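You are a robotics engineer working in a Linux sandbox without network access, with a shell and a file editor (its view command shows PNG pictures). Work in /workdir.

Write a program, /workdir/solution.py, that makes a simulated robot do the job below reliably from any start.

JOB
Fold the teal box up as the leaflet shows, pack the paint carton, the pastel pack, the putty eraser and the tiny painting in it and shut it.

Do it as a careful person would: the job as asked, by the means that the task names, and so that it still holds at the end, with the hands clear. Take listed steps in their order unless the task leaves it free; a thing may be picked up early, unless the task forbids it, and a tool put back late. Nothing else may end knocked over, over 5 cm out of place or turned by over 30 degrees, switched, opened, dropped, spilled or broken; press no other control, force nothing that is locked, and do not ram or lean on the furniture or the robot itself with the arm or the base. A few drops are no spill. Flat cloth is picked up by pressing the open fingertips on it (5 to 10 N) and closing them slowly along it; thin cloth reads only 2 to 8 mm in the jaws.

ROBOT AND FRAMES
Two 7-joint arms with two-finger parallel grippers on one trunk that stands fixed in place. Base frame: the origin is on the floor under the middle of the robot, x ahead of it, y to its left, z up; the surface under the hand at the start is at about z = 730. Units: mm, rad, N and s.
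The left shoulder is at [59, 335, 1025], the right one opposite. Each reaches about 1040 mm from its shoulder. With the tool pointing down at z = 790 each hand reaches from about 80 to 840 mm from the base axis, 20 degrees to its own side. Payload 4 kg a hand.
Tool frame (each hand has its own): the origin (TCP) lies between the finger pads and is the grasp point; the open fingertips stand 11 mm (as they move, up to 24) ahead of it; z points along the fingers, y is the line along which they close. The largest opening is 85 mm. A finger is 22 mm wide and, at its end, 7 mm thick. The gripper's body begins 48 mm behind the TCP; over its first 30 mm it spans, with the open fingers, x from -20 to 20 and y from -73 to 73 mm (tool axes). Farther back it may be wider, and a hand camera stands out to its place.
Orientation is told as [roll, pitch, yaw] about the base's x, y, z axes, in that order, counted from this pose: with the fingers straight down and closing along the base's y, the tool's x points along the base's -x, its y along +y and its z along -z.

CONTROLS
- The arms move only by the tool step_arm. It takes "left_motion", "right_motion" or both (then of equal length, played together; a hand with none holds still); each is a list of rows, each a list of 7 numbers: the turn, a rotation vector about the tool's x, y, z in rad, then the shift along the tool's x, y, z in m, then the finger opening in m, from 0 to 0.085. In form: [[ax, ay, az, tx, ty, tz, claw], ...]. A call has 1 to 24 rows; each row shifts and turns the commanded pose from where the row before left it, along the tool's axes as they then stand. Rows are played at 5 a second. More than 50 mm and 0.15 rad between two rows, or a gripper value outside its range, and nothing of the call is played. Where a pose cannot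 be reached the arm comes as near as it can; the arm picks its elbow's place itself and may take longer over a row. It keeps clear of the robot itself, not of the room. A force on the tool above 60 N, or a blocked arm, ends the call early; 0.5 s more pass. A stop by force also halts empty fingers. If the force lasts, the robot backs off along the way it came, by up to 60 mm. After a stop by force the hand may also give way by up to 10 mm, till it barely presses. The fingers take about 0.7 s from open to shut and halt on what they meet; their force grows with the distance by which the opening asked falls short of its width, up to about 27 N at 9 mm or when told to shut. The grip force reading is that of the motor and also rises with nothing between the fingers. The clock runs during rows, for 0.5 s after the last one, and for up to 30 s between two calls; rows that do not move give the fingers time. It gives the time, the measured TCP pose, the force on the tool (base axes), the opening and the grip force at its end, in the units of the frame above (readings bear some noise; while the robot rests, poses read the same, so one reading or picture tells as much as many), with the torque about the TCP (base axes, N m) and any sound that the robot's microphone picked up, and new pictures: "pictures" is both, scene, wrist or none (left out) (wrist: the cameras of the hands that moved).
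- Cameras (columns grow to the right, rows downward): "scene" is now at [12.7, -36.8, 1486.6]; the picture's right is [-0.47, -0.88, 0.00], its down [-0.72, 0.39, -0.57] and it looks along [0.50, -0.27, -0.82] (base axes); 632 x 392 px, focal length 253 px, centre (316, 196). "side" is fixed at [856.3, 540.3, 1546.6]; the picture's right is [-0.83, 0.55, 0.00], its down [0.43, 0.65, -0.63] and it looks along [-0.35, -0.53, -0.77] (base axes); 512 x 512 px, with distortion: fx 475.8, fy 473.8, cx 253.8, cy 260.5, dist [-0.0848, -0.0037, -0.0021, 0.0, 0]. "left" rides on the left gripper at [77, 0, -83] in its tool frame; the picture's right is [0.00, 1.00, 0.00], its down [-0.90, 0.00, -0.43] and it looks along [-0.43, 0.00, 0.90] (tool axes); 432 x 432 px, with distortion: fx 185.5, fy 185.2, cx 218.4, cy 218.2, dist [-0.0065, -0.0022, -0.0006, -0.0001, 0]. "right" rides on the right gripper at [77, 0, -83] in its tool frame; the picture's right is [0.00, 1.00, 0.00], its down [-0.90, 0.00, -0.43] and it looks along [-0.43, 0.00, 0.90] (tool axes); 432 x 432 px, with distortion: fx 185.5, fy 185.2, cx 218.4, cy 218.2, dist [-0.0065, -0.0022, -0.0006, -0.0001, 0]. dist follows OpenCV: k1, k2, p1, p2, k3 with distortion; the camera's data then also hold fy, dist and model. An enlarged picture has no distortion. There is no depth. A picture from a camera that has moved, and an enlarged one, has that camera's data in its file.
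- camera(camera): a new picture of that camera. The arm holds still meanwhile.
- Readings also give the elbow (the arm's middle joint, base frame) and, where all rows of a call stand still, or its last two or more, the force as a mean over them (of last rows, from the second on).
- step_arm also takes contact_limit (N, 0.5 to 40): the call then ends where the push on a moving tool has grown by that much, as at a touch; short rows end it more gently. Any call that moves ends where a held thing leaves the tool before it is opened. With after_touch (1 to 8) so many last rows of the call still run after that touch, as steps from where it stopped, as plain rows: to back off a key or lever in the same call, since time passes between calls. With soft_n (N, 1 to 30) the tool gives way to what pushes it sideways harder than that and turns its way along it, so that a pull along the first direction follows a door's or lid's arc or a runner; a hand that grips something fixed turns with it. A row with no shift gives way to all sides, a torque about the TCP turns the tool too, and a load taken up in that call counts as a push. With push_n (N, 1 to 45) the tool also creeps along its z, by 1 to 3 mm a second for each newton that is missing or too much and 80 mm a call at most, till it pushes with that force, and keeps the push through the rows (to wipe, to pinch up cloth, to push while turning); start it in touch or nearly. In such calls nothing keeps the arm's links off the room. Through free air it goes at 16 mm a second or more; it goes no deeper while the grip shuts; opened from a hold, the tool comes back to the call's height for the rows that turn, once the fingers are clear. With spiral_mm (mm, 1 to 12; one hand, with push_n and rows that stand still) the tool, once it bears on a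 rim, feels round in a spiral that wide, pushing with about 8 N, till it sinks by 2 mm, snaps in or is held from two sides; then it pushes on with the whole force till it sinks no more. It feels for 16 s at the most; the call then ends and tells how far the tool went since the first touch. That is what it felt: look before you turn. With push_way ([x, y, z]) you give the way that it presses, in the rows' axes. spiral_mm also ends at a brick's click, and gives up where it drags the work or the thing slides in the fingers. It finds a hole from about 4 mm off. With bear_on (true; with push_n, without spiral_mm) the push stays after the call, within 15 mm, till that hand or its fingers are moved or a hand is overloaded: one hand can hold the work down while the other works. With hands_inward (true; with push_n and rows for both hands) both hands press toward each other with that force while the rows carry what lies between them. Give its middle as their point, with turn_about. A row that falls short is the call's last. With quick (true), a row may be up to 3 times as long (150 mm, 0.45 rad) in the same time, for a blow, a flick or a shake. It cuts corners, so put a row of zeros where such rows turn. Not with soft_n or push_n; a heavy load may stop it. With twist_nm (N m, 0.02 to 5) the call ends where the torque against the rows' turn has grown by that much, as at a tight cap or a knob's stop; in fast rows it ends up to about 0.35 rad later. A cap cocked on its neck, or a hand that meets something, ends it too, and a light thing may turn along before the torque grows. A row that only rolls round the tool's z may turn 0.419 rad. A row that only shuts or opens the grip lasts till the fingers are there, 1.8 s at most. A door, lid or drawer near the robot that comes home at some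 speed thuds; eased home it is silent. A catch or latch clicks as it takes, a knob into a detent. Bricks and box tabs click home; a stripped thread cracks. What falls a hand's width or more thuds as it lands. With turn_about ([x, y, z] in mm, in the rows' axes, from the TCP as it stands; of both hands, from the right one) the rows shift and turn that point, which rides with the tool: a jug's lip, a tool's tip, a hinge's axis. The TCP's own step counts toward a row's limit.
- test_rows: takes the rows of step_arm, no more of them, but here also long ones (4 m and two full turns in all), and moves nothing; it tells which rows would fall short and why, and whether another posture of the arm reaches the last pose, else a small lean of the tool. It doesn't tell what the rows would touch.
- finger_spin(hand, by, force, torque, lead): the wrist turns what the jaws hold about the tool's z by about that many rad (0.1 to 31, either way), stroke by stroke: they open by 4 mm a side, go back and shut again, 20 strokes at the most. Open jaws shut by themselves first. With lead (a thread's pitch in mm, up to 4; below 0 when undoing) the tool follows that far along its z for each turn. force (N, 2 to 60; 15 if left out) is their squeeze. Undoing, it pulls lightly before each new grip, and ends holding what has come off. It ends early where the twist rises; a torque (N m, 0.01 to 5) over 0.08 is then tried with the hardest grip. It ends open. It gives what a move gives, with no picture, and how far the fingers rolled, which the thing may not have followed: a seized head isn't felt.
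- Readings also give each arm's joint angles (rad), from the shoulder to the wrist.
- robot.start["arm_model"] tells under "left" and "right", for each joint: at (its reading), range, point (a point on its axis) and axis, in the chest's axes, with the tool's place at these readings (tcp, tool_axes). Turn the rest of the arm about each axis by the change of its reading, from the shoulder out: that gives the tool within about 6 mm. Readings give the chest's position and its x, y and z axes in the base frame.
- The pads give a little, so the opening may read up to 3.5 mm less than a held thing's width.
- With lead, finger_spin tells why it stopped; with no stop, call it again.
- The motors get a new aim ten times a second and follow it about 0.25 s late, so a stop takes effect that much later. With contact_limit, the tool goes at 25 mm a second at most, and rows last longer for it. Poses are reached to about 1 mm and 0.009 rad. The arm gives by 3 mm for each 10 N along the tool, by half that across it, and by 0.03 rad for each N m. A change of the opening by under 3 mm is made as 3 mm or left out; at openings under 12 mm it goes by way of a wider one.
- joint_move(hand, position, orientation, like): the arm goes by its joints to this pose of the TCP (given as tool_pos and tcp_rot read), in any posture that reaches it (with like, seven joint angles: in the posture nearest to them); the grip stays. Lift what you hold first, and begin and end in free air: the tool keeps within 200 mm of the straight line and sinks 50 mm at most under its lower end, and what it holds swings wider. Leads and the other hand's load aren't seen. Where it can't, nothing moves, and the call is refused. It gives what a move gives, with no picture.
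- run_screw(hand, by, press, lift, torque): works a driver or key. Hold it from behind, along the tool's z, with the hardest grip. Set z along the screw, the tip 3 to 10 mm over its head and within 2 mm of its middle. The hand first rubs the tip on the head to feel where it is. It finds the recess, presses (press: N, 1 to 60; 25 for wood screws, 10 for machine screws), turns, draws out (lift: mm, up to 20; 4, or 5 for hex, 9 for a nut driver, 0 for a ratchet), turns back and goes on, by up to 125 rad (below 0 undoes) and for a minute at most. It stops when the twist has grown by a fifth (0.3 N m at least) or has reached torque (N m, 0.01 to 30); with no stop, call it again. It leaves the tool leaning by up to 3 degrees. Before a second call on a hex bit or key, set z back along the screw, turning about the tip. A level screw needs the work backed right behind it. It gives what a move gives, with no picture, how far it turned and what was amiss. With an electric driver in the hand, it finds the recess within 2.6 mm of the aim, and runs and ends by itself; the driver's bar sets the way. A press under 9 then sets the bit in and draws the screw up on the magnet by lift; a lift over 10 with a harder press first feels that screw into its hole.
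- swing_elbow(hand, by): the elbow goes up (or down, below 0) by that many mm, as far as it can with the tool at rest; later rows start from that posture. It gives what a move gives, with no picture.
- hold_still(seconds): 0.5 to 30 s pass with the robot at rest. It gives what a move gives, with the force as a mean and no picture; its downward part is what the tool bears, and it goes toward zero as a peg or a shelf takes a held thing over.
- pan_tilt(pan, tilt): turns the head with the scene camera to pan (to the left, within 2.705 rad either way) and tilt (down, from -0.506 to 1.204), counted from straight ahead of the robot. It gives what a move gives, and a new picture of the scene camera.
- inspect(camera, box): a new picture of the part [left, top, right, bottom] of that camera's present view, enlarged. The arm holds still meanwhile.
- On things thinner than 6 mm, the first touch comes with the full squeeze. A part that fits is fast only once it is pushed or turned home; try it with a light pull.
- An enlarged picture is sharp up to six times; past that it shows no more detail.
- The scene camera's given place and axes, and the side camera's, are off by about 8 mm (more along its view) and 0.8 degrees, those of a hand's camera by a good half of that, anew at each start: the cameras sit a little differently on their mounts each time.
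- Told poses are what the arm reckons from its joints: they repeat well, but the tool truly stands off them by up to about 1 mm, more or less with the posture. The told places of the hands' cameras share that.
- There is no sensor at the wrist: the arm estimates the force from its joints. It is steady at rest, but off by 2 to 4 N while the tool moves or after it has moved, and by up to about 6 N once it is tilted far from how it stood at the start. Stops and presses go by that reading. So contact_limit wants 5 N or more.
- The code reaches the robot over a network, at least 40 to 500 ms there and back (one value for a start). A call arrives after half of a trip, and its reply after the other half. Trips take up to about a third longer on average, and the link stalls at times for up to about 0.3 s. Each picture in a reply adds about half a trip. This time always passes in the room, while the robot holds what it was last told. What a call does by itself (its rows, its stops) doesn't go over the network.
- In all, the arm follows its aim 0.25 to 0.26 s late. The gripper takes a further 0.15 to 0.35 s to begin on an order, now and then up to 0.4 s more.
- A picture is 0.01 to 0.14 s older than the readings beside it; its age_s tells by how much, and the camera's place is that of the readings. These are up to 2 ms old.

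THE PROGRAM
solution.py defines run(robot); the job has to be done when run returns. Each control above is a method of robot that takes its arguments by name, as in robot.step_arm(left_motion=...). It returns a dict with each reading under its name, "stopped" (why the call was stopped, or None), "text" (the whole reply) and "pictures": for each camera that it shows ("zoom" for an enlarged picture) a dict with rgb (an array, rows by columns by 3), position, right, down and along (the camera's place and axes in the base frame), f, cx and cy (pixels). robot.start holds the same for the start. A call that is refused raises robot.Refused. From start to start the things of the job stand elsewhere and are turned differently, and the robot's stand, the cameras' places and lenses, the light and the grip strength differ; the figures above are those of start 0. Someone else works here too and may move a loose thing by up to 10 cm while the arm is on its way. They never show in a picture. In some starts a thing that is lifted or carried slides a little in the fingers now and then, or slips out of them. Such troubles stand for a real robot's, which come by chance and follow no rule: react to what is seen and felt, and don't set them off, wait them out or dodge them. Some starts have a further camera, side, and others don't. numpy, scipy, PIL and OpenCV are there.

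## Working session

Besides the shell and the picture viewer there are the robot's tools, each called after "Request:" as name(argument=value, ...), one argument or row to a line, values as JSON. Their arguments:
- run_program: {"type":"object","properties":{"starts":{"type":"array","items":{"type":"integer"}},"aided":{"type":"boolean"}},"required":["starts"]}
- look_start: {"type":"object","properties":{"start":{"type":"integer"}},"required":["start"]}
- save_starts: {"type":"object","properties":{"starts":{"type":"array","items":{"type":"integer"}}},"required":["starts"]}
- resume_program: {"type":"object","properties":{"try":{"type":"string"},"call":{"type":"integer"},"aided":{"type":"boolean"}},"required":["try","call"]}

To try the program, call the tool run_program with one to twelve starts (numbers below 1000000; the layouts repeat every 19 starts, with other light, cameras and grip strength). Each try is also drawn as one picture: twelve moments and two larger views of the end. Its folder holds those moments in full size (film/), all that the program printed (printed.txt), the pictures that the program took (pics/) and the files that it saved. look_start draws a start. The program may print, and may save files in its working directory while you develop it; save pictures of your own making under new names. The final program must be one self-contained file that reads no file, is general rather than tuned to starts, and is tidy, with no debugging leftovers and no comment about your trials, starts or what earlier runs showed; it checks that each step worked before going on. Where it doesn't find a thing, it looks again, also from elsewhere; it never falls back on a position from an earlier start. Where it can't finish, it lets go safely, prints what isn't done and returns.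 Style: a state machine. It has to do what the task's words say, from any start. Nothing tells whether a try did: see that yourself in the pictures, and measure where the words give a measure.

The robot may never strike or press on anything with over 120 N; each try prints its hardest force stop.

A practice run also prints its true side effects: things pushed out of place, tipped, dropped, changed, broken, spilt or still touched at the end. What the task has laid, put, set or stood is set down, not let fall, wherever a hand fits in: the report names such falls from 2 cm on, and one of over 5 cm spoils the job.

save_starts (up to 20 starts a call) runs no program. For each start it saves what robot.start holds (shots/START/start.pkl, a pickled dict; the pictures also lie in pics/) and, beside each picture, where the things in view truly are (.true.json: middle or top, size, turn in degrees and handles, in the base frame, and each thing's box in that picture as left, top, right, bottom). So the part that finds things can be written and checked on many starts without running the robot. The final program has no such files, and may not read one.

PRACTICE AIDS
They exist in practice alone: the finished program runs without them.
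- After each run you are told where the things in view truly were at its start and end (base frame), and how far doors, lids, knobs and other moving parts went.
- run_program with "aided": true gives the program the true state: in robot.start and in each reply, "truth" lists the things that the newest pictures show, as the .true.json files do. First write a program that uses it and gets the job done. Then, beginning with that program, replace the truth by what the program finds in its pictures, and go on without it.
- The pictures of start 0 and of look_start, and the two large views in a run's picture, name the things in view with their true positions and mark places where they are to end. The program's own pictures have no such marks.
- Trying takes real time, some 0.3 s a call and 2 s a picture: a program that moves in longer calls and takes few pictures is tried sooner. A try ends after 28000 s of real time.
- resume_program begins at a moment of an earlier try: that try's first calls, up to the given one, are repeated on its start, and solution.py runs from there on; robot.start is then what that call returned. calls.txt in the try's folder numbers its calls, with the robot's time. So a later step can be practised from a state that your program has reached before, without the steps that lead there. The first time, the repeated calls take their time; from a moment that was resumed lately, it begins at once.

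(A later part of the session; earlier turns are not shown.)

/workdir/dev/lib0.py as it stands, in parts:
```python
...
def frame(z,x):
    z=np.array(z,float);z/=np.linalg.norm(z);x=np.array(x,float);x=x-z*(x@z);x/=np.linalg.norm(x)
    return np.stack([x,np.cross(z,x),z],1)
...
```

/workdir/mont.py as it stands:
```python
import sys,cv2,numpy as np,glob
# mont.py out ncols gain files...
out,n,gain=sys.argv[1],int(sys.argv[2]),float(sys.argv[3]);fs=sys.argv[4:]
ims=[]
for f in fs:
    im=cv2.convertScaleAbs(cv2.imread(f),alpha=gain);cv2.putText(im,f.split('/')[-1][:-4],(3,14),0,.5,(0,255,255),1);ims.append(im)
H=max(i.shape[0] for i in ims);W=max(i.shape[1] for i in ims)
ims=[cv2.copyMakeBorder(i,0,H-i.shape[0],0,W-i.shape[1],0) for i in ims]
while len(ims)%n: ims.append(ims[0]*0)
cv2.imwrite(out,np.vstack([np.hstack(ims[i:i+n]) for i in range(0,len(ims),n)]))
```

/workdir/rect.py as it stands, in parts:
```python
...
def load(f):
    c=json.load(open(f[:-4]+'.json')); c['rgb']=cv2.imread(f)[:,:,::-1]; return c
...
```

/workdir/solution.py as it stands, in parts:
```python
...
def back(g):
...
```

View /workdir/pics/all.png

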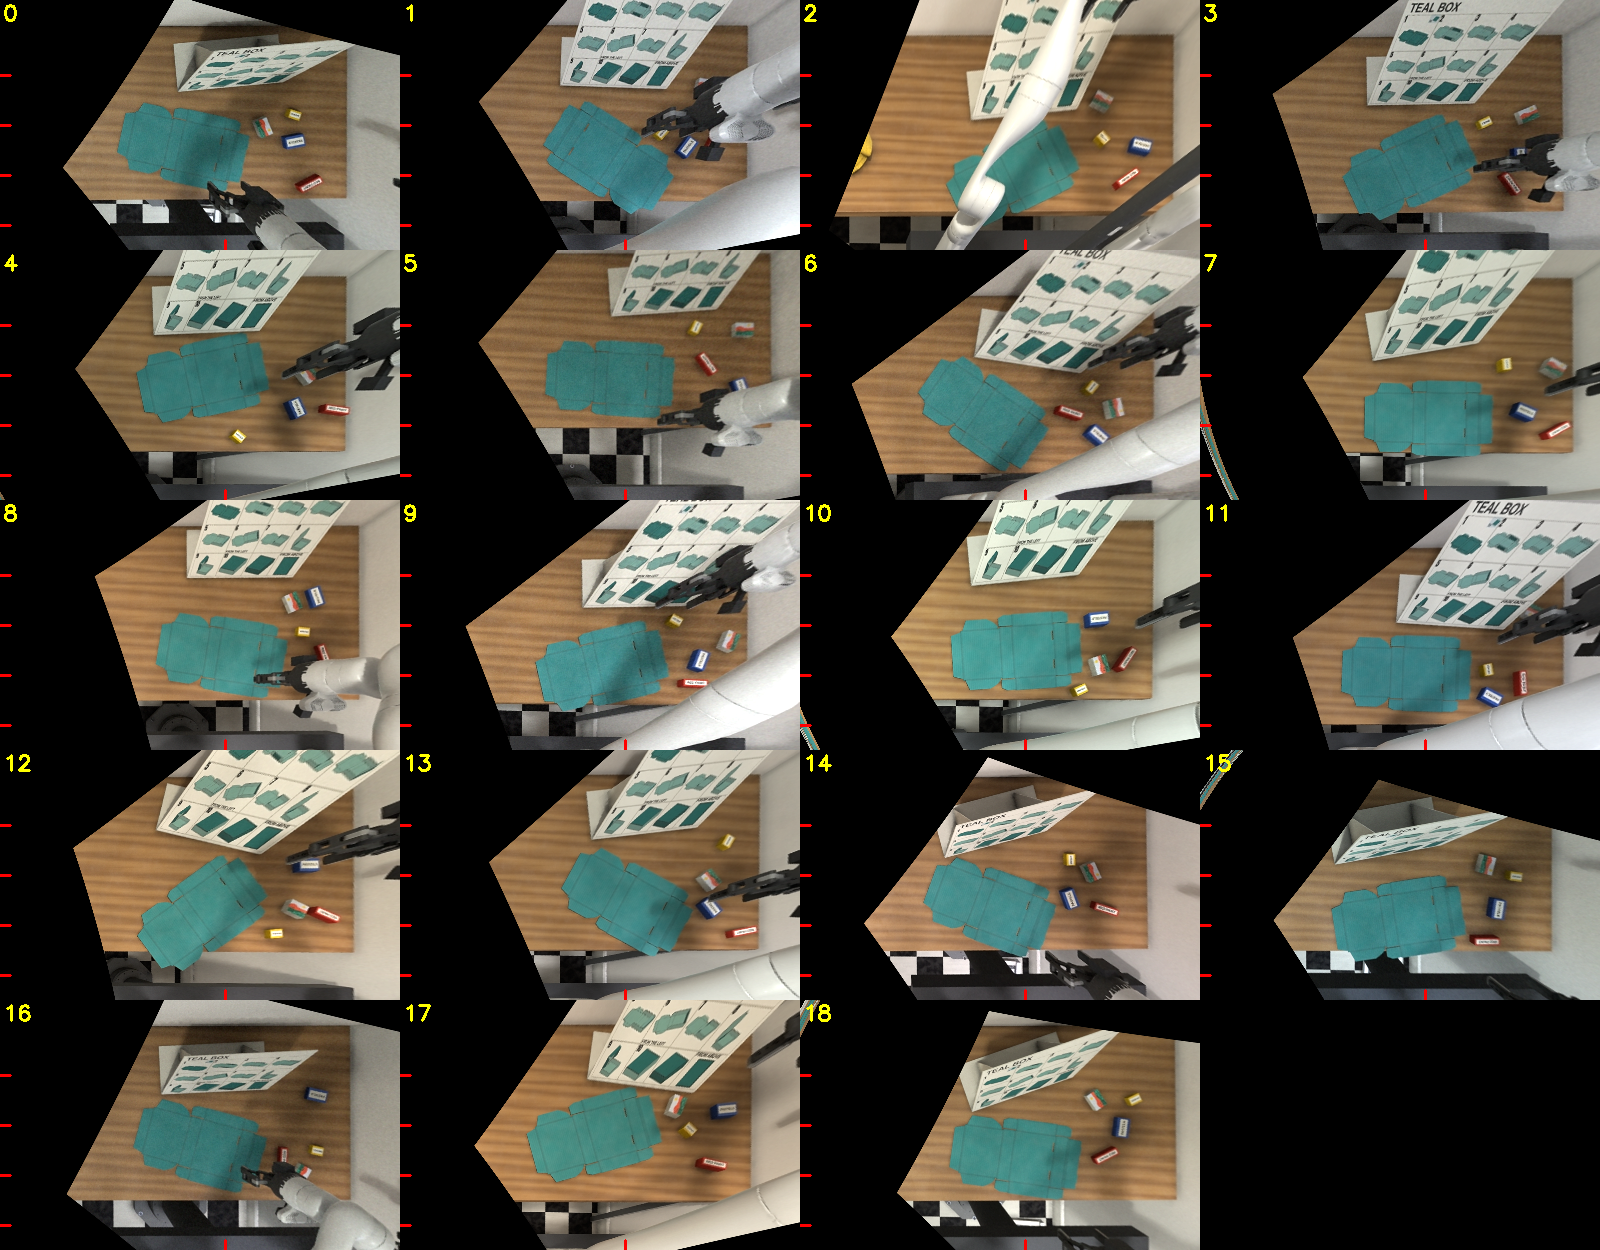

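```bash
cd /workdir; ls shots/0 shots/0/pics; cat shots/0/pics/000_scene.true.json | head -c 5000; python3 mont.py pics/s0.png 3 1 start0/pics/000_left.png start0/pics/000_right.png start0/pics/000_scene.png
```

```text
shots/0:
pics
start.pkl

shots/0/pics:
000_left.json
000_left.png
000_left.true.json
000_right.json
000_right.png
000_right.true.json
000_scene.json
000_scene.png
000_scene.true.json
000_side.json
000_side.png
000_side.true.json
{"time_s": 0.0, "things": [{"name": "teal box", "centre": [501.0, 105.0, 731.0], "size": [203.0, 163.0, 3.0], "yaw": -13.0, "tilt": 0, "foot_top_z": [730.0, 733.0], "box": [181, 207, 237, 275]}, {"name": "paint carton", "centre": [368.0, -324.0, 740.0], "size": [95.0, 28.0, 20.0], "yaw": 117.0, "tilt": 0, "foot_top_z": [730.0, 750.0], "box": [331, 201, 353, 226]}, {"name": "teal box inside", "top": [501.0, 107.0, 733.0], "size": [176.0, 126.0], "yaw": -13.0}, {"name": "pastel pack", "centre": [537.0, -263.0, 739.0], "size": [75.0, 48.0, 18.0], "yaw": 101.0, "tilt": 0, "foot_top_z": [730.0, 748.0], "box": [292, 176, 316, 196]}, {"name": "putty eraser", "centre": [642.0, -262.0, 738.0], "size": [45.0, 34.0, 17.0], "yaw": -108.0, "tilt": 0, "foot_top_z": [730.0, 747.0], "box": [285, 162, 298, 172]}, {"name": "tiny painting", "centre": [593.0, -140.0, 738.0], "size": [70.0, 50.0, 17.0], "yaw": -158.0, "tilt": 0, "foot_top_z": [730.0, 747.0], "box": [256, 178, 279, 198]}, {"name": "teal box back wall", "centre": [524.0, 208.0, 731.0], "moves": "turns", "axis": [0.98, -0.22, 0.0], "pivot": [519.0, 185.0, 731.0], "now": -0.0, "shut_open": [90.0, 0.0], "box": [164, 218, 182, 279]}, {"name": "teal box right back ear", "centre": [646.0, 181.0, 731.0], "handles": [[647.0, 202.0, 731.0]], "moves": "turns", "axis": [0.98, -0.22, 0.0], "pivot":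 [641.0, 154.0, 731.0], "now": 0.0, "shut_open": [90.0, 0.0], "box": [166, 207, 184, 221]}, {"name": "teal box left back ear", "centre": [401.0, 235.0, 731.0], "handles": [[415.0, 253.0, 731.0]], "moves": "turns", "axis": [0.98, -0.22, 0.0], "pivot": [395.0, 209.0, 731.0], "now": 0.0, "shut_open": [90.0, 0.0], "box": [162, 276, 182, 293]}, {"name": "teal box lid", "centre": [546.0, 307.0, 731.0], "moves": "turns", "axis": [0.98, -0.22, 0.0], "pivot": [529.0, 232.0, 731.0], "now": 0.0, "shut_open": [90.0, 0.0], "box": [108, 222, 167, 293]}, {"name": "teal box right side", "centre": [624.0, 78.0, 731.0], "moves": "turns", "axis": [-0.22, -0.98, 0.0], "pivot": [600.0, 83.0, 731.0], "now": 0.0, "shut_open": [90.0, 0.0], "box": [183, 196, 230, 217]}, {"name": "teal box left side", "centre": [378.0, 132.0, 731.0], "moves": "turns", "axis": [0.22, 0.98, 0.0], "pivot": [402.0, 127.0, 731.0], "now": 0.0, "shut_open": [90.0, 0.0], "box": [182, 260, 237, 290]}, {"name": "teal box front wall", "centre": [478.0, 2.0, 731.0], "moves": "turns", "axis": [-0.98, 0.22, 0.0], "pivot": [483.0, 26.0, 731.0], "now": -0.0, "shut_open": [90.0, 0.0], "box": [231, 203, 253, 260]}, {"name": "teal box right lid wing", "centre": [659.0, 285.0, 731.0], "handles": [[675.0, 292.0, 731.0]], "moves": "turns", "axis": [-0.22, -0.98, 0.0], "pivot": [641.0, 286.0, 731.0], "now": 0.0, "shut_open": [90.0, 0.0], "box": [121, 216, 166, 233]}, {"name": "teal box left lid wing", "centre": [434.0, 335.0, 731.0], "handles": [[423.0, 348.0, 731.0]], "moves": "turns", "axis": [0.22, 0.98, 0.0], "pivot": [451.0, 328.0, 731.0], "now": 0.0, "shut_open": [90.0, 0.0], "box": [110, 278, 162, 304]}, {"name": "teal box wall top", "centre": [472.0, -25.0, 731.0], "moves": "turns", "axis": [-0.98, 0.22, 0.0], "pivot": [473.0,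 -21.0, 731.0], "now": -0.0, "shut_open": [90.0, 0.0], "box": [245, 204, 254, 255]}]}
```

View /workdir/pics/s0.png

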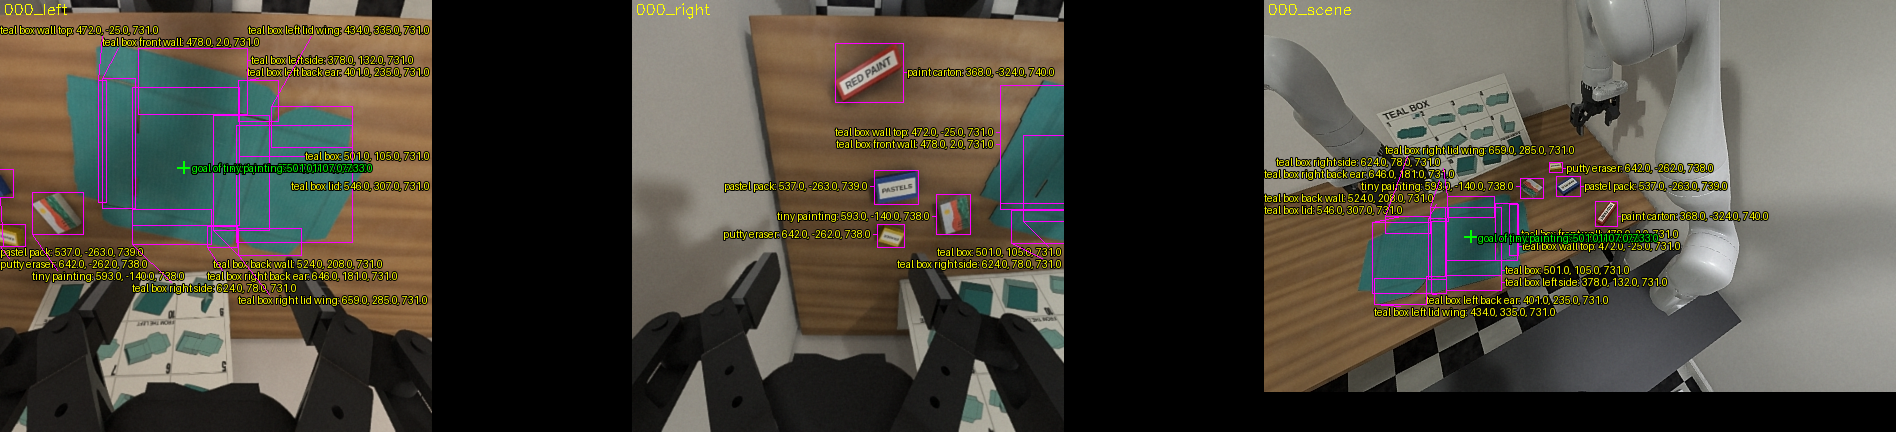

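```bash
cd /workdir; cat > /tmp/t.py <<'E'
import json,glob,pickle,numpy as np
for s in range(19):
    th={}
    for f in glob.glob(f'shots/{s}/pics/*.true.json'):
        for t in json.load(open(f))['things']: th[t['name']]=t
    st=pickle.load(open(f'shots/{s}/start.pkl','rb'))
    o=[]
    for n in th:
        if n.startswith('teal box '): continue
        t=th[n]; o.append(f"{n.split()[-1][:5]}({t['centre'][0]:.0f},{t['centre'][1]:.0f},{t['yaw']:.0f})")
    print(s,' '.join(sorted(o)),'L',np.round(st['left_tool_pos']).astype(int),'R',np.round(st['right_tool_pos']).astype(int),list(st['pictures']), np.round(st['left_tcp_rot'],1),np.round(st['right_tcp_rot'],1))
print(st.keys())
print({k:(v.shape if hasattr(v,'shape') else v) for k,v in st['pictures']['left'].items()})
E
python3 /tmp/t.py
```

```text
0 box(501,105,-13) carto(368,-324,117) erase(642,-262,-108) pack(537,-263,101) paint(593,-140,-158) L [516 170 995] R [ 519 -352  991] ['scene', 'right', 'left', 'side'] [0. 0. 0.] [0. 0. 0.]
1 box(501,121,147) carto(511,-327,153) erase(564,-136,138) pack(509,-236,-37) paint(748,-310,-99) L [ 444  119 1059] R [ 548 -305  983] ['scene', 'right', 'left', 'side'] [-0.  0. -0.] [-0.  0. -0.]
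2 box(421,-7,25) carto(366,-389,125) erase(522,-294,-139) leafl(723,19,-84) pack(494,-445,76) paint(671,-291,-116) L [ 543   19 1067] R [ 468 -445 1056] ['scene', 'right', 'left', 'side'] [0. 0. 0.] [-0. -0.  0.]
3 box(451,8,24) carto(358,-314,36) erase(597,-218,115) pack(459,-351,-179) paint(627,-385,-68) L [376 -12 973] R [ 461 -424 1060] ['scene', 'right', 'left', 'side'] [0. 0. 0.] [0. 0. 0.]
4 box(599,22,12) carto(458,-424,-99) erase(353,-44,-130) pack(465,-272,24) paint(599,-314,41) L [460  12 973] R [ 502 -363  980] ['scene', 'right', 'left', 'side'] [0. 0. 0.] [0. 0. 0.]
5 box(590,-10,-4) carto(646,-318,36) erase(789,-275,154) pack(550,-450,19) paint(781,-464,-92) L [376   0 994] R [ 490 -392  992] ['scene', 'right', 'left', 'side'] [0. 0. 0.] [0. 0. 0.]
6 box(396,131,-35) carto(427,-140,-109) erase(524,-224,142) leafl(714,-2,-99) pack(340,-249,49) paint(444,-316,-167) L [457  59 992] R [ 503 -358 1058] ['scene', 'right', 'left', 'side'] [0. 0. 0.] [ 0. -0.  0.]
7 box(431,-79,-1) carto(381,-496,119) erase(637,-299,6) pack(453,-373,-114) paint(626,-490,-119) L [ 373  -46 1009] R [ 466 -494 1040] ['scene', 'right', 'left', 'side'] [0. 0. 0.] [0. 0. 0.]
8 box(472,-52,-9) carto(472,-381,-160) erase(568,-301,84) pack(706,-351,19) paint(685,-261,23) L [376 -22 963] R [ 527 -480 1026] ['scene', 'right', 'left', 'side'] [0. 0. 0.] [-0. -0.  0.]
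9 box(457,26,13) carto(376,-256,-92) erase(623,-182,-119) leafl(779,-35,-89) pack(467,-280,160) paint(544,-397,-23) L [533 107 962] R [ 335 -316 1016] ['scene', 'right', 'left', 'side'] [0. 0. 0.] [ 0. -0.  0.]
10 box(485,-21,4) carto(447,-363,146) erase(328,-189,-65) pack(601,-255,96) paint(424,-265,17) L [ 377    0 1042] R [ 321 -329 1007] ['scene', 'right', 'left', 'side'] [ 0.  0. -0.] [0. 0. 0.]
11 box(397,15,-2) carto(353,-354,-177) erase(406,-223,-170) pack(300,-237,62) paint(624,-404,60) L [ 376   10 1010] R [ 456 -440  970] ['scene', 'right', 'left', 'side'] [0. 0. 0.] [0. 0. 0.]
12 box(488,55,36) carto(444,-352,66) erase(371,-162,95) pack(637,-286,-89) paint(467,-244,-116) L [537  88 969] R [ 516 -357  978] ['scene', 'right', 'left', 'side'] [-0. -0.  0.] [0. 0. 0.]
13 box(458,-63,-29) carto(364,-449,101) erase(719,-386,-30) pack(460,-322,39) paint(569,-321,41) L [ 376   11 1001] R [ 424 -430 1026] ['scene', 'right', 'left', 'side'] [-0.  0.  0.] [0. 0. 0.]
14 box(454,86,-21) carto(468,-303,-108) erase(665,-168,1) pack(509,-165,20) paint(615,-251,-157) L [456  64 989] R [ 498 -376 1018] ['scene', 'right', 'left', 'side'] [ 0. -0.  0.] [0. 0. 0.]
15 box(435,47,9) carto(352,-212,90) erase(600,-325,82) pack(474,-259,171) paint(644,-217,165) L [ 457   52 1014] R [ 574 -372  988] ['scene', 'right', 'left', 'side'] [0. 0. 0.] [0. 0. 0.]
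16 box(504,48,-15) carto(467,-209,176) erase(501,-344,78) leafl(830,62,-87) pack(721,-344,77) paint(408,-281,149) L [ 538   74 1050] R [ 328 -323 1028] ['scene', 'right', 'left', 'side'] [0. 0. 0.] [ 0. -0.  0.]
17 box(572,69,16) carto(435,-315,-103) erase(569,-225,46) pack(645,-364,-84) paint(663,-177,-21) L [ 455   66 1072] R [ 496 -385  978] ['scene', 'right', 'left', 'side'] [ 0.  0. -0.] [ 0. -0.  0.]
18 box(467,-17,-8) carto(482,-296,117) erase(701,-410,116) pack(591,-361,-8) paint(700,-262,34) L [ 375   33 1021] R [ 544 -520  962] ['scene', 'right', 'left', 'side'] [-0.  0.  0.] [0. 0. 0.]
dict_keys(['stopped', 'text', 'time', 'left_tool_pos', 'left_tcp_rot', 'left_wrist_force', 'left_wrist_torque', 'left_width', 'left_gripper_force', 'left_joint angles', 'left_elbow', 'right_tool_pos', 'right_tcp_rot', 'right_wrist_force', 'right_wrist_torque', 'right_width', 'right_gripper_force', 'right_joint angles', 'right_elbow', 'chest position', 'chest axes', 'head pan, tilt', 'pictures', 'arm_model'])
{'position': (3,), 'right': (3,), 'down': (3,), 'along': (3,), 'f': 185.5, 'cx': 218.4, 'cy': 218.2, 'fy': 185.2, 'dist': (5,), 'model': 'radial', 'age_s': 0.138, 'rgb': (432, 432, 3)}
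```

```bash
cd /workdir; ls runs; tail -5 runs/036_start0/calls.txt; ls runs/036_start0/pics | head -20; cat runs/035_start0/printed.txt | head -70
```

```text
002_start0
003_start0
004_start0
005_start0
006_start0
007_start0
008_start0
009_start0
010_start0
011_start0
012_start0
013_start0
014_start0
015_start0
016_start0
017_start0
018_start0
019_start5
020_start0
021_start0
022_start0
023_start0
024_start0
025_start0
026_start0
027_start0
028_start0
029_start0
030_start0
031_start0
032_start0
033_start0
034_start0
035_start0
036_start0
367 732.0 s camera
368 733.5 s step_arm
369 734.0 s camera
370 754.9 s hold_still
371 755.1 s inspect
397_side.json
397_side.png
400_side.json
400_side.png
402_side.json
402_side.png
404_side.json
404_side.png
407_side.json
407_side.png
409_side.json
409_side.png
411_side.json
411_side.png
413_side.json
413_side.png
416_side.json
416_side.png
418_side.json
418_side.png
     start t676 box [475.3  82.4] 0.4 tilt 0 WT=87 FW=90 LID=66 IW=92 FL=48 BW=90 RB=91 LB=91 RW=95 LW=92
a 676.5 [('', [475.0, 82.0, 731.0], None, 0), ('lid', [475.0, 93.0, 810.0], 66.3, None), ('back wall', [475.0, 164.0, 756.0], 90.5, None), ('lid flap', [476.0, 5.0, 831.0], 48.4, None)]
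           r t678 tip [  0.1 -94.2  37.6] e [-0.2 -0.8  0.4] F [0.3 0.2 1.2] w 0.0 el -160
           l t678 tip [ 0.7 47.5 58.8] e [0.3 0.1 0. ] F [0.8 2.  2.1] w 82.0 el 554
-95 678.4 [('', [475.0, 82.0, 731.0], None, 0), ('lid', [475.0, 91.0, 807.0], 68.1, None), ('back wall', [475.0, 163.0, 756.0], 90.5, None), ('lid flap', [475.0, 3.0, 826.0], 48.4, None)]
           r t680 tip [ -0.4 -97.1  37.4] e [ 0.3 -0.8  0.7] F [-0.3  2.6  0.8] w 0.0 el -162
           l t680 tip [ 0.7 47.2 58.7] e [0.3 0.3 0. ] F [0.7 1.  2.3] w 81.6 el 554
-98 680.0 [('', [475.0, 79.0, 731.0], None, 0), ('lid', [475.0, 89.0, 808.0], 68.0, None), ('back wall', [474.0, 160.0, 756.0], 90.5, None), ('lid flap', [476.0, 0.0, 827.0], 48.4, None)]
           r t682 tip [   0.  -102.6   37.4] e [-0.1 -0.3  0.7] F [-0.3  2.6  0.7] w 0.0 el -164
           l t682 tip [ 0.7 47.2 58.7] e [0.3 0.3 0. ] F [0.5 0.8 2.3] w 81.6 el 554
-103 681.5 [('', [475.0, 79.0, 731.0], None, 0), ('lid', [475.0, 89.0, 808.0], 68.0, None), ('back wall', [474.0, 160.0, 756.0], 90.5, None), ('lid flap', [476.0, 0.0, 827.0], 48.4, None)]
           r t683 tip [   0.3 -109.6   38. ] e [-0.4 -0.3  0.1] F [-0.6  2.2  0.8] w 0.0 el -168
           l t683 tip [ 0.7 47.3 58.7] e [0.3 0.2 0. ] F [0.4 0.6 2.5] w 81.6 el 554
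-110 683.0 [('', [475.0, 79.0, 731.0], None, 0), ('lid', [475.0, 89.0, 808.0], 67.9, None), ('back wall', [474.0, 160.0, 756.0], 90.5, None), ('lid flap', [476.0, 0.0, 827.0], 48.4, None)]
w 688.2 [('', [475.0, 79.0, 731.0], None, 0), ('lid', [475.0, 89.0, 808.0], 67.9, None), ('back wall', [474.0, 160.0, 756.0], 90.5, None), ('lid flap', [476.0, 0.0, 827.0], 48.4, None)]
125 689.7 [('', [475.0, 79.0, 731.0], None, 0), ('lid', [475.0, 89.0, 808.0], 67.9, None), ('back wall', [475.0, 160.0, 756.0], 90.5, None), ('lid flap', [476.0, 0.0, 827.0], 48.4, None)]
           l t692 tip [ 0.8 47.3 58.7] e [0.2 0.2 0. ] F [0.6 0.2 2.4] w 81.6 el 554
up 691.9 [('', [475.0, 79.0, 731.0], None, 0), ('lid', [475.0, 89.0, 808.0], 67.9, None), ('back wall', [475.0, 160.0, 756.0], 90.5, None), ('lid flap', [476.0, 0.0, 827.0], 48.4, None)]
```

```bash
cd /workdir; cat > /tmp/t.py <<'E'
import json,glob,pickle,numpy as np
np.set_printoptions(precision=2,suppress=True,linewidth=200)
for s in range(19):
    st=pickle.load(open(f'shots/{s}/start.pkl','rb'))
    print(s,np.array(st['left_joint angles']),np.array(st['left_elbow']).astype(int),np.array(st['right_joint angles']),np.array(st['right_elbow']).astype(int))
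print(st['arm_model']['right']);print(st['chest position'])
E
python3 /tmp/t.py; grep -l "posture\|joint_move" runs/*/calls.txt | head -3; cat runs/033_start0/printed.txt | head -60
```

```text
0 [-0.24  0.68 -1.06  1.41  0.59  1.4   2.32] [ 309  400 1355] [ 0.53  0.5   0.91  1.55 -0.41  1.28 -2.71] [ 243 -231 1390]
1 [ 0.01  0.4  -0.74  1.42  0.27  1.42  2.4 ] [ 220  336 1414] [-0.43  0.61 -0.82  1.42  0.45  1.3   2.72] [ 273 -434 1373]
2 [ 0.44  0.69 -0.32  0.82  0.2   1.65  2.46] [ 303  221 1349] [ 0.47  0.41  1.11  1.52 -0.36  1.44 -2.49] [ 216 -260 1409]
3 [ 0.92  0.43  0.15  1.55 -0.07  1.17  2.38] [ 171  191 1406] [ 0.47  0.33  0.98  1.55 -0.28  1.41 -2.61] [ 190 -273 1421]
4 [ 0.66  0.53 -0.02  1.38  0.01  1.23  2.46] [ 231  203 1387] [ 0.71  0.65  1.33  1.64 -0.64  1.37 -2.44] [ 264 -168 1355]
5 [ 0.79  0.4  -0.02  1.53  0.01  1.22  2.33] [ 178  219 1413] [ 0.47  0.44  0.91  1.63 -0.36  1.25 -2.63] [ 226 -253 1404]
6 [ 0.37  0.48 -0.35  1.44  0.17  1.25  2.4 ] [ 239  265 1398] [ 0.65  0.47  1.14  1.45 -0.43  1.49 -2.66] [ 221 -217 1397]
7 [ 0.91  0.46  0.06  1.38 -0.03  1.3   2.29] [ 177  185 1402] [ 0.16  0.38  0.8   1.51 -0.27  1.37 -2.48] [ 218 -310 1414]
8 [ 0.75  0.46 -0.13  1.53  0.06  1.15  2.25] [ 201  206 1401] [ 0.23  0.56  0.93  1.36 -0.44  1.44 -2.45] [ 282 -287 1380]
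9 [ 0.16  0.62 -0.49  1.33  0.29  1.25  2.48] [ 302  297 1368] [-1.84 -0.59 -1.19  1.97 -0.55  1.44 -2.34] [ 114  -95 1370]
10 [ 0.75  0.37 -0.07  1.42  0.03  1.36  2.32] [ 174  230 1418] [-1.8  -0.54 -1.18  2.03 -0.5   1.37 -2.34] [ 102 -113 1383]
11 [ 0.7   0.37 -0.13  1.52  0.05  1.25  2.31] [ 180  236 1417] [ 0.29  0.38  0.78  1.75 -0.29  1.13 -2.56] [ 214 -289 1414]
12 [ 0.21  0.64 -0.48  1.28  0.29  1.29  2.46] [ 306  285 1363] [ 0.69  0.67  1.29  1.59 -0.65  1.38 -2.47] [ 272 -169 1350]
13 [ 0.51  0.41 -0.4   1.53  0.16  1.24  2.21] [ 205  255 1413] [ 0.74  0.45  1.47  1.74 -0.46  1.37 -2.33] [ 208 -210 1400]
14 [ 0.35  0.48 -0.38  1.46  0.18  1.24  2.4 ] [ 241  271 1399] [ 0.61  0.49  1.12  1.56 -0.45  1.37 -2.59] [ 233 -220 1391]
15 [ 0.41  0.47 -0.31  1.38  0.14  1.32  2.41] [ 234  259 1401] [ 0.42  0.65  0.92  1.35 -0.51  1.39 -2.65] [ 299 -232 1356]
16 [ 0.25  0.62 -0.5   1.04  0.28  1.54  2.47] [ 296  274 1368] [-1.78 -0.53 -1.16  1.96 -0.49  1.43 -2.39] [  95 -114 1385]
17 [ 0.43  0.41 -0.26  1.26  0.1   1.48  2.47] [ 215  265 1410] [ 0.49  0.47  0.92  1.65 -0.39  1.22 -2.63] [ 236 -246 1398]
18 [ 0.43  0.36 -0.45  1.54  0.16  1.28  2.24] [ 193  274 1420] [-0.    0.61  0.65  1.38 -0.37  1.27 -2.47] [ 306 -336 1365]
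{'at': [-0.00244, 0.6147, 0.65014, 1.37706, -0.37333, 1.27322, -2.46824], 'range': [[-3.05433, 3.05433], [-2.19911, 2.19911], [-3.05433, 3.05433], [0.03491, 2.53073], [-3.05433, 3.05433], [-2.04204, 2.04204], [-3.05433, 3.05433]], 'point': [[60.0, -330.0, -128.4], [60.0, -335.4, 0.0], [181.3, -342.1, 171.9], [305.8, -337.3, 341.5], [464.8, -456.4, 278.2], [544.1, -519.4, 247.2], [544.2, -519.3, 79.7]], 'axis': [[0.0, 0.0, 1.0], [0.0025, 1.0, 0.0], [-0.5767, 0.0015, -0.817], [0.4965, 0.7947, -0.3491], [-0.7477, 0.5959, 0.2931], [0.6232, 0.7821, -0.0004], [0.0002, 0.0003, 1.0]], 'slides': [False, False, False, False, False, False, False], 'tcp': [544.1, -519.4, -62.3], 'tool_axes': [[-1.0, -0.0006, 0.0002], [-0.0006, 1.0, -0.0003], [-0.0002, -0.0003, -1.0]]}
[0.1, 0.2, 1024.8]
runs/020_start0/calls.txt
runs/023_start0/calls.txt
runs/024_start0/calls.txt
     start t380 box [476.8  97.6] -0.2 tilt 0 LB=-13 WT=88 LS=89 FW=89 IW=91 LF=90 RS=89
      held r t387 tip [  0.7 -29.4   7.3] e [0. 0. 0.] F [-1.9  2.5 34.1] w 86.1 el -47
           t387 box [477.2  97.6] -0.2 tilt 0 RB=-9
       ear l t410 tip [72.3 58.9 14.1] e [ 1.  -0.7  1.2] F [-0.1  1.   1.3] w 0.0 el 308
      over t410 box [477.2  97.6] -0.2 tilt 0 RB=147
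      rest t415 box [477.4  97.4] -0.3 tilt 0 RB=88
       ear l t438 tip [-71.9  59.3  14.3] e [ 0.5 -1.1 -0.8] F [0.8 0.5 0.4] w 0.0 el 287
      over t438 box [477.4  97.4] -0.3 tilt 0 LB=146
      rest t442 box [477.4  97.4] -0.3 tilt 0 LB=86
      held r t455 tip [-43.2 207.2   7. ] e [0. 0. 0.] F [-3.9  0.3 36.7] w 85.5 el 32
           t455 box [476.7  97.4] -0.3 tilt 0 
    pushed l t471 tip [147.9 205.9   0. ] e [-9.  -0.8 -3.3] F [13.5  0.9  0.7] w 0.0 el 307
z0 -0.19990400012807186
       top t474 box [476.7  97.4] -0.3 tilt 0 RW=47
      over l t498 tip [ 83.7 204.7  12.1] e [-1.   1.2 -2.6] F [ 1.9 -0.4  4.7] w 0.0 el 307
      over t498 box [476.7  97.4] -0.3 tilt 0 RW=159
      rest t504 box [476.7  97.4] -0.3 tilt 0 RW=95
      held r t518 tip [ 29.4 207.5   6.5] e [0. 0. 0.] F [ 0.7  3.4 36.2] w 76.4 el 22
           t518 box [476.7  94.4] -0.3 tilt 0 
    pushed l t529 tip [-147.8  204.6   -0.1] e [ 8.2  0.4 -0.3] F [-14.   -1.9   8.5] w 0.0 el 388
z0 -0.19995200001608282
       top t532 box [476.7  94.4] -0.3 tilt 0 LW=39
      over l t556 tip [-84.2 204.5  13.2] e [ 1.1  0.  -0.7] F [-3.4  1.   3.8] w 0.0 el 426
      over t556 box [476.7  94.4] -0.3 tilt 0 LW=156
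      rest t560 box [478.2  94.4] -0.2 tilt 0 LW=93
  LEFT TOOL
      held r t572 tip [  1.1 217.1   7.3] e [0. 0. 0.] F [-1.4 -5.2 39.4] w 86.1 el 25
           t572 box [475.8  90.6] 0.2 tilt 0 
    pushed l t580 tip [  0.6 327.3   0. ] e [-0.6 -8.6 -0.7] F [ 1.  12.9  0.9] w 0.0 el 536
z0 -0.20000000000004547
       top t584 box [475.8  90.6] 0.2 tilt 0 FL=92
      held r t598 tip [  2.  -24.7   2.7] e [0. 0. 0.] F [-1.9  0.5 23.9] w 86.1 el 10
           t598 box [474.4  87.2] 0.5 tilt 0 FL=46
           l t604 tip [  1.  282.8  13.7] e [-1.  -0.8 -1.8] F [-0.8  1.2  3.4] w 2.9 el 510
   pinched t604 box [474.4  87.2] 0.5 tilt 0 FL=90
           l t607 tip [  0.8 275.   67.2] e [-0.8 -0.7 -0. ] F [ 0.4  1.1 -0.4] w 2.9 el 507
      lift t607 box [474.4  87.2] 0.5 tilt 0 BW=9 LID=9 FL=72
           l t610 tip [  0.8 235.8 141.3] e [-0.9 -0.6 -0.5] F [ 1.1  0.7 -0.6] w 2.9 el 480
      lift t610 box [474.4  87.2] 0.5 tilt 0 BW=30 LID=13 FL=47
           l t614 tip [  0.9 275.3  68. ] e [-0.9 -1.  -0.8] F [2.1 0.6 2.4] w 2.9 el 507
    let go t617 box [474.4  87.2] 0.5 tilt 0 BW=8 FL=49
           l t627 tip [  0.8  88.4 184.1] e [-0.8 -0.8  0.1] F [1.  2.1 0.5] w 0.0 el 552
     BW up t637 box [474.4  87.2] 0.5 tilt 0 BW=51 LID=50
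      rest t642 box [474.6  87.2] 0.5 tilt 0 BW=20 LID=26
```

```bash
cd /workdir; cat > dev/kin.py <<'E'
import pickle,numpy as np
from scipy.spatial.transform import Rotation as Rot
np.set_printoptions(precision=2,suppress=True,linewidth=200)
st=pickle.load(open('/workdir/shots/0/start.pkl','rb'));AM=st['arm_model'];CH=np.array(st['chest position'])
R0=np.diag([-1.,1,-1])
def rot(ax,deg):
    ax=np.array(ax,float); return Rot.from_rotvec(ax/np.linalg.norm(ax)*np.radians(deg)).as_matrix()
X,Y,Z=np.eye(3)
def down(yaw): return rot(Z,yaw)@R0
def fk(h,q):
    m=AM[h];Rm=np.eye(3);t=np.zeros(3);P=[];Ax=[]
    for i in range(7):
        p=Rm@np.array(m['point'][i])+t;a=Rm@np.array(m['axis'][i]);a/=np.linalg.norm(a);P.append(p+CH);Ax.append(a)
        r=Rot.from_rotvec(a*(q[i]-m['at'][i])).as_matrix();Rm=r@Rm;t=r@(t-p)+p
    Q=Rm@np.array(m['tool_axes']).T
    return Rm@np.array(m['tcp'])+t+CH,Q,np.array(P),np.array(Ax)
def ik(h,q,p,Q,n=60):
    q=np.array(q,float);rg=np.array(AM[h]['range'])
    for i in range(n):
        p0,Q0,P,Ax=fk(h,q);e=np.r_[(p-p0)/1000,Rot.from_matrix(Q@Q0.T).as_rotvec()*.3]
        if np.linalg.norm(e)<1e-4:break
        J=np.vstack([np.cross(Ax,p0-P).T/1000,Ax.T*.3]);d=J.T@np.linalg.solve(J@J.T+1e-5*np.eye(6),e)
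        q=np.clip(q+d*min(1,.15/abs(d).max()),rg[:,0],rg[:,1])
    return q,np.linalg.norm(e)*1000,P
if __name__=='__main__':
    for h,q in(('left',[.2,.6,-.5,1.3,.3,1.3,.9]),('right',[.5,.5,.7,1.5,-.4,1.3,-1.1])):
        for p,Q in ([((470,230,1080),down(90)),((470,420,1080),down(90)),((400,100,950),down(0)),((550,100,950),down(180))] if h=='left' else [((470,-320,1080),rot(X,-10)@down(90)),((470,-50,1080),down(90)),((550,50,950),down(180)),((470,150,950),down(270))]):
            r,e,P=ik(h,q,np.array(p,float),Q);print(h,p,r,round(e,1),P[3].round())
E
python3 dev/kin.py
```

```text
left (470, 230, 1080) [-0.15  0.31 -0.54  1.42  0.16  1.45  1.18] 0.0 [ 183.  354. 1426.]
left (470, 420, 1080) [-0.55  0.29 -0.46  1.43  0.13  1.45  1.66] 0.0 [ 159.  398. 1428.]
left (400, 100, 950) [-0.05  0.51 -0.95  1.75  0.46  1.12  2.1 ] 0.0 [ 261.  348. 1394.]
left (550, 100, 950) [ 0.38  0.63 -0.11  1.29  0.07  1.23 -0.49] 0.0 [ 291.  244. 1365.]
right (470, -320, 1080) [ 0.78  0.31  0.88  1.49 -0.06  1.44 -1.5 ] 0.0 [ 159. -242. 1424.]
right (470, -50, 1080) [ 1.01  0.5   0.74  1.19 -0.33  1.57 -1.91] 0.0 [ 175. -159. 1392.]
right (550, 50, 950) [ 0.79  0.83  0.33  0.91 -0.24  1.43 -0.53] 0.0 [ 285. -112. 1306.]
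right (470, 150, 950) [ 0.85  0.86 -0.03  0.83  0.02  1.45  0.7 ] 0.0 [ 274.  -93. 1298.]
```

```bash
cd /workdir; cat runs/*/printed.txt | grep -a "NOTE\|Error\|stopped" | sed 's/[0-9.]\+/N/g' | sort | uniq -c | sort -rn | cut -c1-330 | head -30; grep -a -A22 "^time" runs/030_start0/printed.txt | head -30; ls runs/030_start0 runs/030_start0/pics | head -30
```

```text
     19   NOTE stops so far: N, the hardest at N N
      9   NOTE hardest press of base, trunk or arm so far: N N
      6   STOP stopped in row N (left hand): the force on the tool changed by as much as was asked; the commanded pose now lies on the row's line, as far along as the tool got
      3   NOTE the right upper arm leant on something, up to N N
      2   STOP stopped in row N (right hand): the arm was blocked (upper arm on something outside); the commanded pose is now the measured one
      2     if 'as much as was asked' not in sNst['stopped']: raise RuntimeError(sNst['stopped'])
      2     elif 'as much as was asked' not in sNst['stopped']: raise RuntimeError(sNst['stopped'])
      1 stopped in row N (left hand): the force on the tool changed by as much as was asked; the commanded pose now lies on the row's line, as far along as the tool got
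      1 RuntimeError: stopped in row N (right hand): the held thing left the tool; the commanded pose is now the measured one
      1 RuntimeError: stopped in row N (right hand): the force on the tool passed its limit at N N (the readings are from after the stop); the commanded pose is now the measured one
      1 RuntimeError: stopped in row N (right hand): the arm was blocked; the commanded pose is now the measured one
      1 RuntimeError: stopped in row N (right hand): the arm was blocked (upper arm on something outside); the commanded pose is now the measured one
      1 RuntimeError: reach
      1 KeyError: 'time'
      1   STOP stopped in row N (right hand): the force on the tool passed its limit at N N (the readings are from after the stop); the commanded pose is now the measured one
      1   NOTE right hand out of reach, approached as far as the arm can: row N (row N: joint N, N at its end (N is at the shoulder); short by N mm and N rad)
      1   NOTE right hand out of reach, approached as far as the arm can: row N (row N: joint N at its end (N is at the shoulder); short by N mm and N rad)
      1     if 'out of reach' in sNst['text']: raise RuntimeError('reach')
time: 365.7
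left_tool_pos: [306.3, 157.4, 875.8]
left_tcp_rot: [0.007, 0.001, 0.0]
left_wrist_force: [-0.1, 0.0, 0.4]
left_mean force: [-0.13, 0.01, 0.56]
left_wrist_torque: [0.05, -0.12, -0.16]
left_width: 0.0
left_gripper_force: 15.1
left_joint angles: [0.117, 0.323, -0.607, 2.197, 0.29, 0.702, 2.217]
left_elbow: [190.0, 320.9, 1425.1]
right_tool_pos: [477.8, 21.8, 804.3]
right_tcp_rot: [-0.005, -0.008, 1.566]
right_wrist_force: [-9.5, -3.7, 43.7]
right_mean force: [-10.3, -4.49, 44.05]
right_wrist_torque: [-0.27, 0.03, -0.08]
right_width: 0.0
right_gripper_force: 17.5
right_joint angles: [1.196, 0.981, 0.953, 1.491, -0.86, 1.115, -1.642]
right_elbow: [197.0, -5.1, 1254.1]
chest position: [-0.8, -0.2, 1025.0]
chest axes: [[1.0, 0.0, 0.0009], [0.0, 1.0, 0.0001], [-0.0009, -0.0001, 1.0]]
head pan, tilt: [-0.492, 0.963]
      free t369 box [476.8  97.6] -0.2 tilt 0 WT=88 FW=89
runs/030_start0:
calls.txt
film
film.png
pics
printed.txt
solution.py

runs/030_start0/pics:
198_side.json
198_side.png
201_zoom.json
201_zoom.png
207_side.json
207_side.png
209_side.json
209_side.png
211_side.json
211_side.png
213_side.json
213_side.png
215_side.json
215_side.png
217_side.json
217_side.png
220_side.json
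220_side.png
223_side.json
223_side.png
226_zoom.json
```

```bash
cd /workdir; mkdir -p src; cat > src/a_rig.py <<'E'
"""Fold the teal box, pack the four art things in it and shut it.

The wrist cameras find the blank, the things and the free room on the table.
The blank is slid to a place that both arms reach and folded in the leaflet's
order: one hand holds it down while the other bends each crease well past its
angle, since card springs back. Every step is checked in a picture and done
again where it fell short.

Units are mm, degrees and newtons. The box frame has its origin on the table
under the middle of the floor, u toward the right side and v toward the lid.
"""
import re
from collections import Counter, namedtuple

import cv2
import numpy as np
from scipy import ndimage, optimize
from scipy.spatial.transform import Rotation

L, R = "left", "right"
X, Y, Z = np.eye(3)
Pose = namedtuple("Pose", "p axes width")


class GiveUp(Exception):
    """The job cannot be carried on."""


class Jam(Exception):
    """A move was stopped by force or fell short."""


class Slip(Exception):
    """A carried thing left the fingers."""


# ---------------------------------------------------------------- geometry

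def vec(*values):
    return np.array(values, float)


def sin(angle):
    return np.sin(np.radians(angle))


def cos(angle):
    return np.cos(np.radians(angle))


def wrap(angle, period=360):
    return (angle + period / 2) % period - period / 2


def turn(axis, angle):
    return Rotation.from_rotvec(axis / np.linalg.norm(axis) * np.radians(angle)).as_matrix()


def down(yaw):
    """Tool axes with the fingers down; at yaw 0 the camera is on the robot's side."""
    return turn(Z, yaw) @ np.diag([-1.0, 1.0, -1.0])


def tip_length(width):
    """How far the fingertips stand ahead of the TCP at this opening."""
    return 24 - 57.15 * (0.9957 - np.sqrt(1 - (width / 114.3 - 0.0924) ** 2))


class Frame:
    """A frame that lies flat on the table."""

    def __init__(self, x, y, yaw, z):
        self.origin = vec(x, y, z)
        self.yaw = yaw
        self.axes = turn(Z, yaw)

    def to_base(self, points):
        return self.origin + np.asarray(points, float) @ self.axes.T

    def from_base(self, points):
        return (np.asarray(points, float) - self.origin) @ self.axes

    def moved(self, dx=0, dy=0, dyaw=0):
        x, y, z = self.origin
        return Frame(x + dx, y + dy, self.yaw + dyaw, z)

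    def tip(self, point, axes, width=0):
        """The pose that puts the middle of the fingertips at a point of this frame."""
        axes = self.axes @ axes
        return Pose(self.to_base(point) - axes[:, 2] * tip_length(width), axes, width)


# ---------------------------------------------------------------- the arms

SHOULDER = {L: vec(60, 335, 1025), R: vec(60, -335, 1025)}
YAW_RANGE = {L: (-70, 250), R: (20, 340)}
WRIST_LENGTH = 310
WRIST_RANGE = (270, 722)


def reach_margin(hand, pose):
    """By how much the wrist lies within the shell that it can reach."""
    wrist = pose.p - WRIST_LENGTH * pose.axes[:, 2]
    distance = np.linalg.norm(wrist - SHOULDER[hand])
    return min(distance - WRIST_RANGE[0], WRIST_RANGE[1] - distance)


def hand_yaw(hand, axes):
    """The tool's yaw, counted within the range of that hand's last joint."""
    middle = np.mean(YAW_RANGE[hand])
    return middle + wrap(np.degrees(np.arctan2(-axes[1, 0], -axes[0, 0])) - middle)


class Rig:
    """Both arms, driven by absolute poses."""

    def __init__(self, robot):
        self.robot = robot
        self.state = robot.start
        self.aim = {}
        self.carrying = False
        for hand in (L, R):
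            self.aim[hand] = self.pose(hand)._replace(width=min(85, self.width(hand)))

    def width(self, hand):
        return self.state[hand + "_width"]

    def force(self, hand):
        return np.array(self.state[hand + "_wrist_force"], float)

    def pose(self, hand):
        axes = Rotation.from_euler("xyz", self.state[hand + "_tcp_rot"]).as_matrix() @ down(0)
        return Pose(np.array(self.state[hand + "_tool_pos"], float), axes, self.width(hand))

    def fingertips(self, hand):
        pose = self.pose(hand)
        return pose.p + pose.axes[:, 2] * tip_length(pose.width)

    def sync(self, hand):
        """Take the measured pose for the commanded one."""
        self.aim[hand] = self.pose(hand)._replace(width=self.aim[hand].width)

    def subdivide(self, paths, step, swing):
        """Cut the paths of the hands into steps short enough for a row each."""
        last = {hand: self.aim[hand] for hand in paths}
        steps = []
        for goals in zip(*paths.values()):
            goals = dict(zip(paths, goals))
            spin = {h: Rotation.from_matrix(last[h].axes.T @ goals[h].axes).as_rotvec()
                    for h in paths}
            need = max(max(np.linalg.norm(goals[h].p - last[h].p) / step,
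                           np.degrees(np.linalg.norm(spin[h])) / swing) for h in paths)
            count = max(1, int(np.ceil(need - 1e-6)))
            for part in np.arange(1, count + 1) / count:
                steps.append({h: Pose(last[h].p + part * (goals[h].p - last[h].p),
                                      last[h].axes @ Rotation.from_rotvec(part * spin[h]).as_matrix(),
                                      goals[h].width) for h in paths})
            last = goals
        return steps

    def rows(self, hand, poses):
        rows, last = [], self.aim[hand]
        for pose in poses:
            spin = Rotation.from_matrix(last.axes.T @ pose.axes).as_rotvec()
            shift = last.axes.T @ (pose.p - last.p) / 1000
            rows.append([float(x) for x in (*spin, *shift, np.clip(pose.width, 0, 85) / 1000)])
            last = pose
        return rows

    def play(self, paths, step=40, swing=7.5, settle=1, **options):
        """Move the hands through their poses together. True if a touch ended the move."""
        steps = self.subdivide(paths, step, swing)
        steps += steps[-1:] * settle
        while steps:
            batch, steps = steps[:24], steps[24:]
            motions = {h + "_motion": self.rows(h, [s[h] for s in batch]) for h in paths}
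            self.state = self.robot.step_arm(**motions, **options)
            self.aim.update(batch[-1])
            stopped = self.state["stopped"] or ""
            short = "out of reach" in self.state["text"]
            if stopped or short or "push_n" in options:
                for hand in paths:
                    self.sync(hand)
            if "as much as was asked" in stopped:
                return True
            if "left the tool" in stopped:
                if self.carrying:
                    raise Slip()
                row = re.search(r"row (\d+)", stopped)
                rest = batch[int(row.group(1)) - 1 if row else -1:] + steps
                steps = self.subdivide({h: [s[h] for s in rest] for h in paths}, step, swing)
            elif stopped or short:
                raise Jam(stopped or "a pose is out of reach")
        return False

    def go(self, hand, *poses, **options):
        return self.play({hand: poses}, **options)

    def shift(self, hand, by, **options):
        aim = self.aim[hand]
        return self.go(hand, aim._replace(p=aim.p + by), **options)

    def grip(self, hand, width, settle=3):
        self.go(hand, self.aim[hand]._replace(width=width), settle=settle)

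    def wait(self, seconds):
        self.state = self.robot.hold_still(seconds=seconds)

    def travel(self, hand, goal, height):
        """Go up to a height, across while turning the way the wrist can, and down."""
        self.sync(hand)
        start = self.aim[hand]
        above = [vec(*pose.p[:2], max(pose.p[2], height)) for pose in (start, goal)]
        yaws = [hand_yaw(hand, pose.axes) for pose in (start, goal)]
        path = [start._replace(p=above[0])]
        if abs(yaws[1] - yaws[0]) > 120:
            path.append(Pose(np.mean(above, axis=0), down(np.mean(yaws)), goal.width))
        self.go(hand, *path, goal._replace(p=above[1]), goal)

    def take_posture(self, hand, joints):
        """Bring the arm into the posture nearest to these joint angles, the tool in place."""
        self.state = self.robot.joint_move(
            hand=hand, position=list(self.state[hand + "_tool_pos"]),
            orientation=list(self.state[hand + "_tcp_rot"]), like=list(joints))
        self.sync(hand)

    def picture(self, hand, window=None):
        """A picture of a hand's camera, or of a part of its view."""
        if window is None:
            self.state = self.robot.camera(camera=hand)
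            return self.state["pictures"][hand]
        self.state = self.robot.inspect(camera=hand, box=[int(x) for x in window])
        return self.state["pictures"]["zoom"]

E
cat > dev/x1.py <<'E'
def run(robot):
    g=Rig(robot);np.set_printoptions(precision=2,suppress=True,linewidth=200)
    th={t['name']:t for t in robot.start['truth']};b=th['teal box'];B=Frame(*b['centre'][:2],b['yaw'],730)
    g.play({h:[g.aim[h]._replace(p=vec(*g.aim[h].p[:2],1080))] for h in(L,R)})
    for h,p,like in((L,(470,230,1080),[-0.15,0.31,-0.54,1.42,0.16,1.45,1.18]),(R,(470,-290,1080),[0.78,0.33,0.86,1.48,-0.27,1.42,-1.5])):
        g.state=robot.joint_move(hand=h,position=list(p),orientation=[0,0,np.pi/2],like=like);g.sync(h)
        print(h,g.state['time'],g.state[h+'_joint angles'],g.state[h+'_elbow'],g.state['stopped'])
    g.play({L:[Pose(vec(470,420,1080),down(90),85)],R:[Pose(vec(470,-320,1080),turn(X,-10)@down(90),85)]},settle=2)
    g.picture(L);g.picture(R)
    g.play({L:[Pose(vec(470,230,1080),down(90),85)],R:[Pose(vec(470,-50,1080),down(90),85)]},settle=2)
    g.picture(L);g.picture(R)
    c=B.to_base((0,60,0))
    g.go(R,Pose(vec(430,-280,1060),down(90),85))
    for yaw,z in((0,1000),(180,1040),(90,930)):
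        g.travel(L,Pose(vec(*c[:2],z)-down(yaw)[:,0]*65,down(yaw),85),1040);g.picture(L)
    g.travel(L,Pose(vec(430,380,1060),down(90),85),1040)
    for yaw,z in((180,1040),(270,1000),(90,930)):
        g.travel(R,Pose(vec(*c[:2],z)-down(yaw)[:,0]*65,down(yaw),85),1040);g.picture(R)
    g.picture(R,(150,30,290,170))
    g.travel(R,Pose(vec(430,-280,1060),down(90),85),1040)
    for n in('paint carton','pastel pack','putty eraser','tiny painting'):
        if n in th and th[n]['centre'][0]<650:
            g.travel(R,Pose(vec(*th[n]['centre'][:2],830),down(90),85),900);g.picture(R)
    print(g.state['time'])
E
cat src/a_rig.py dev/x1.py > solution.py
```

```text
(no output)
```

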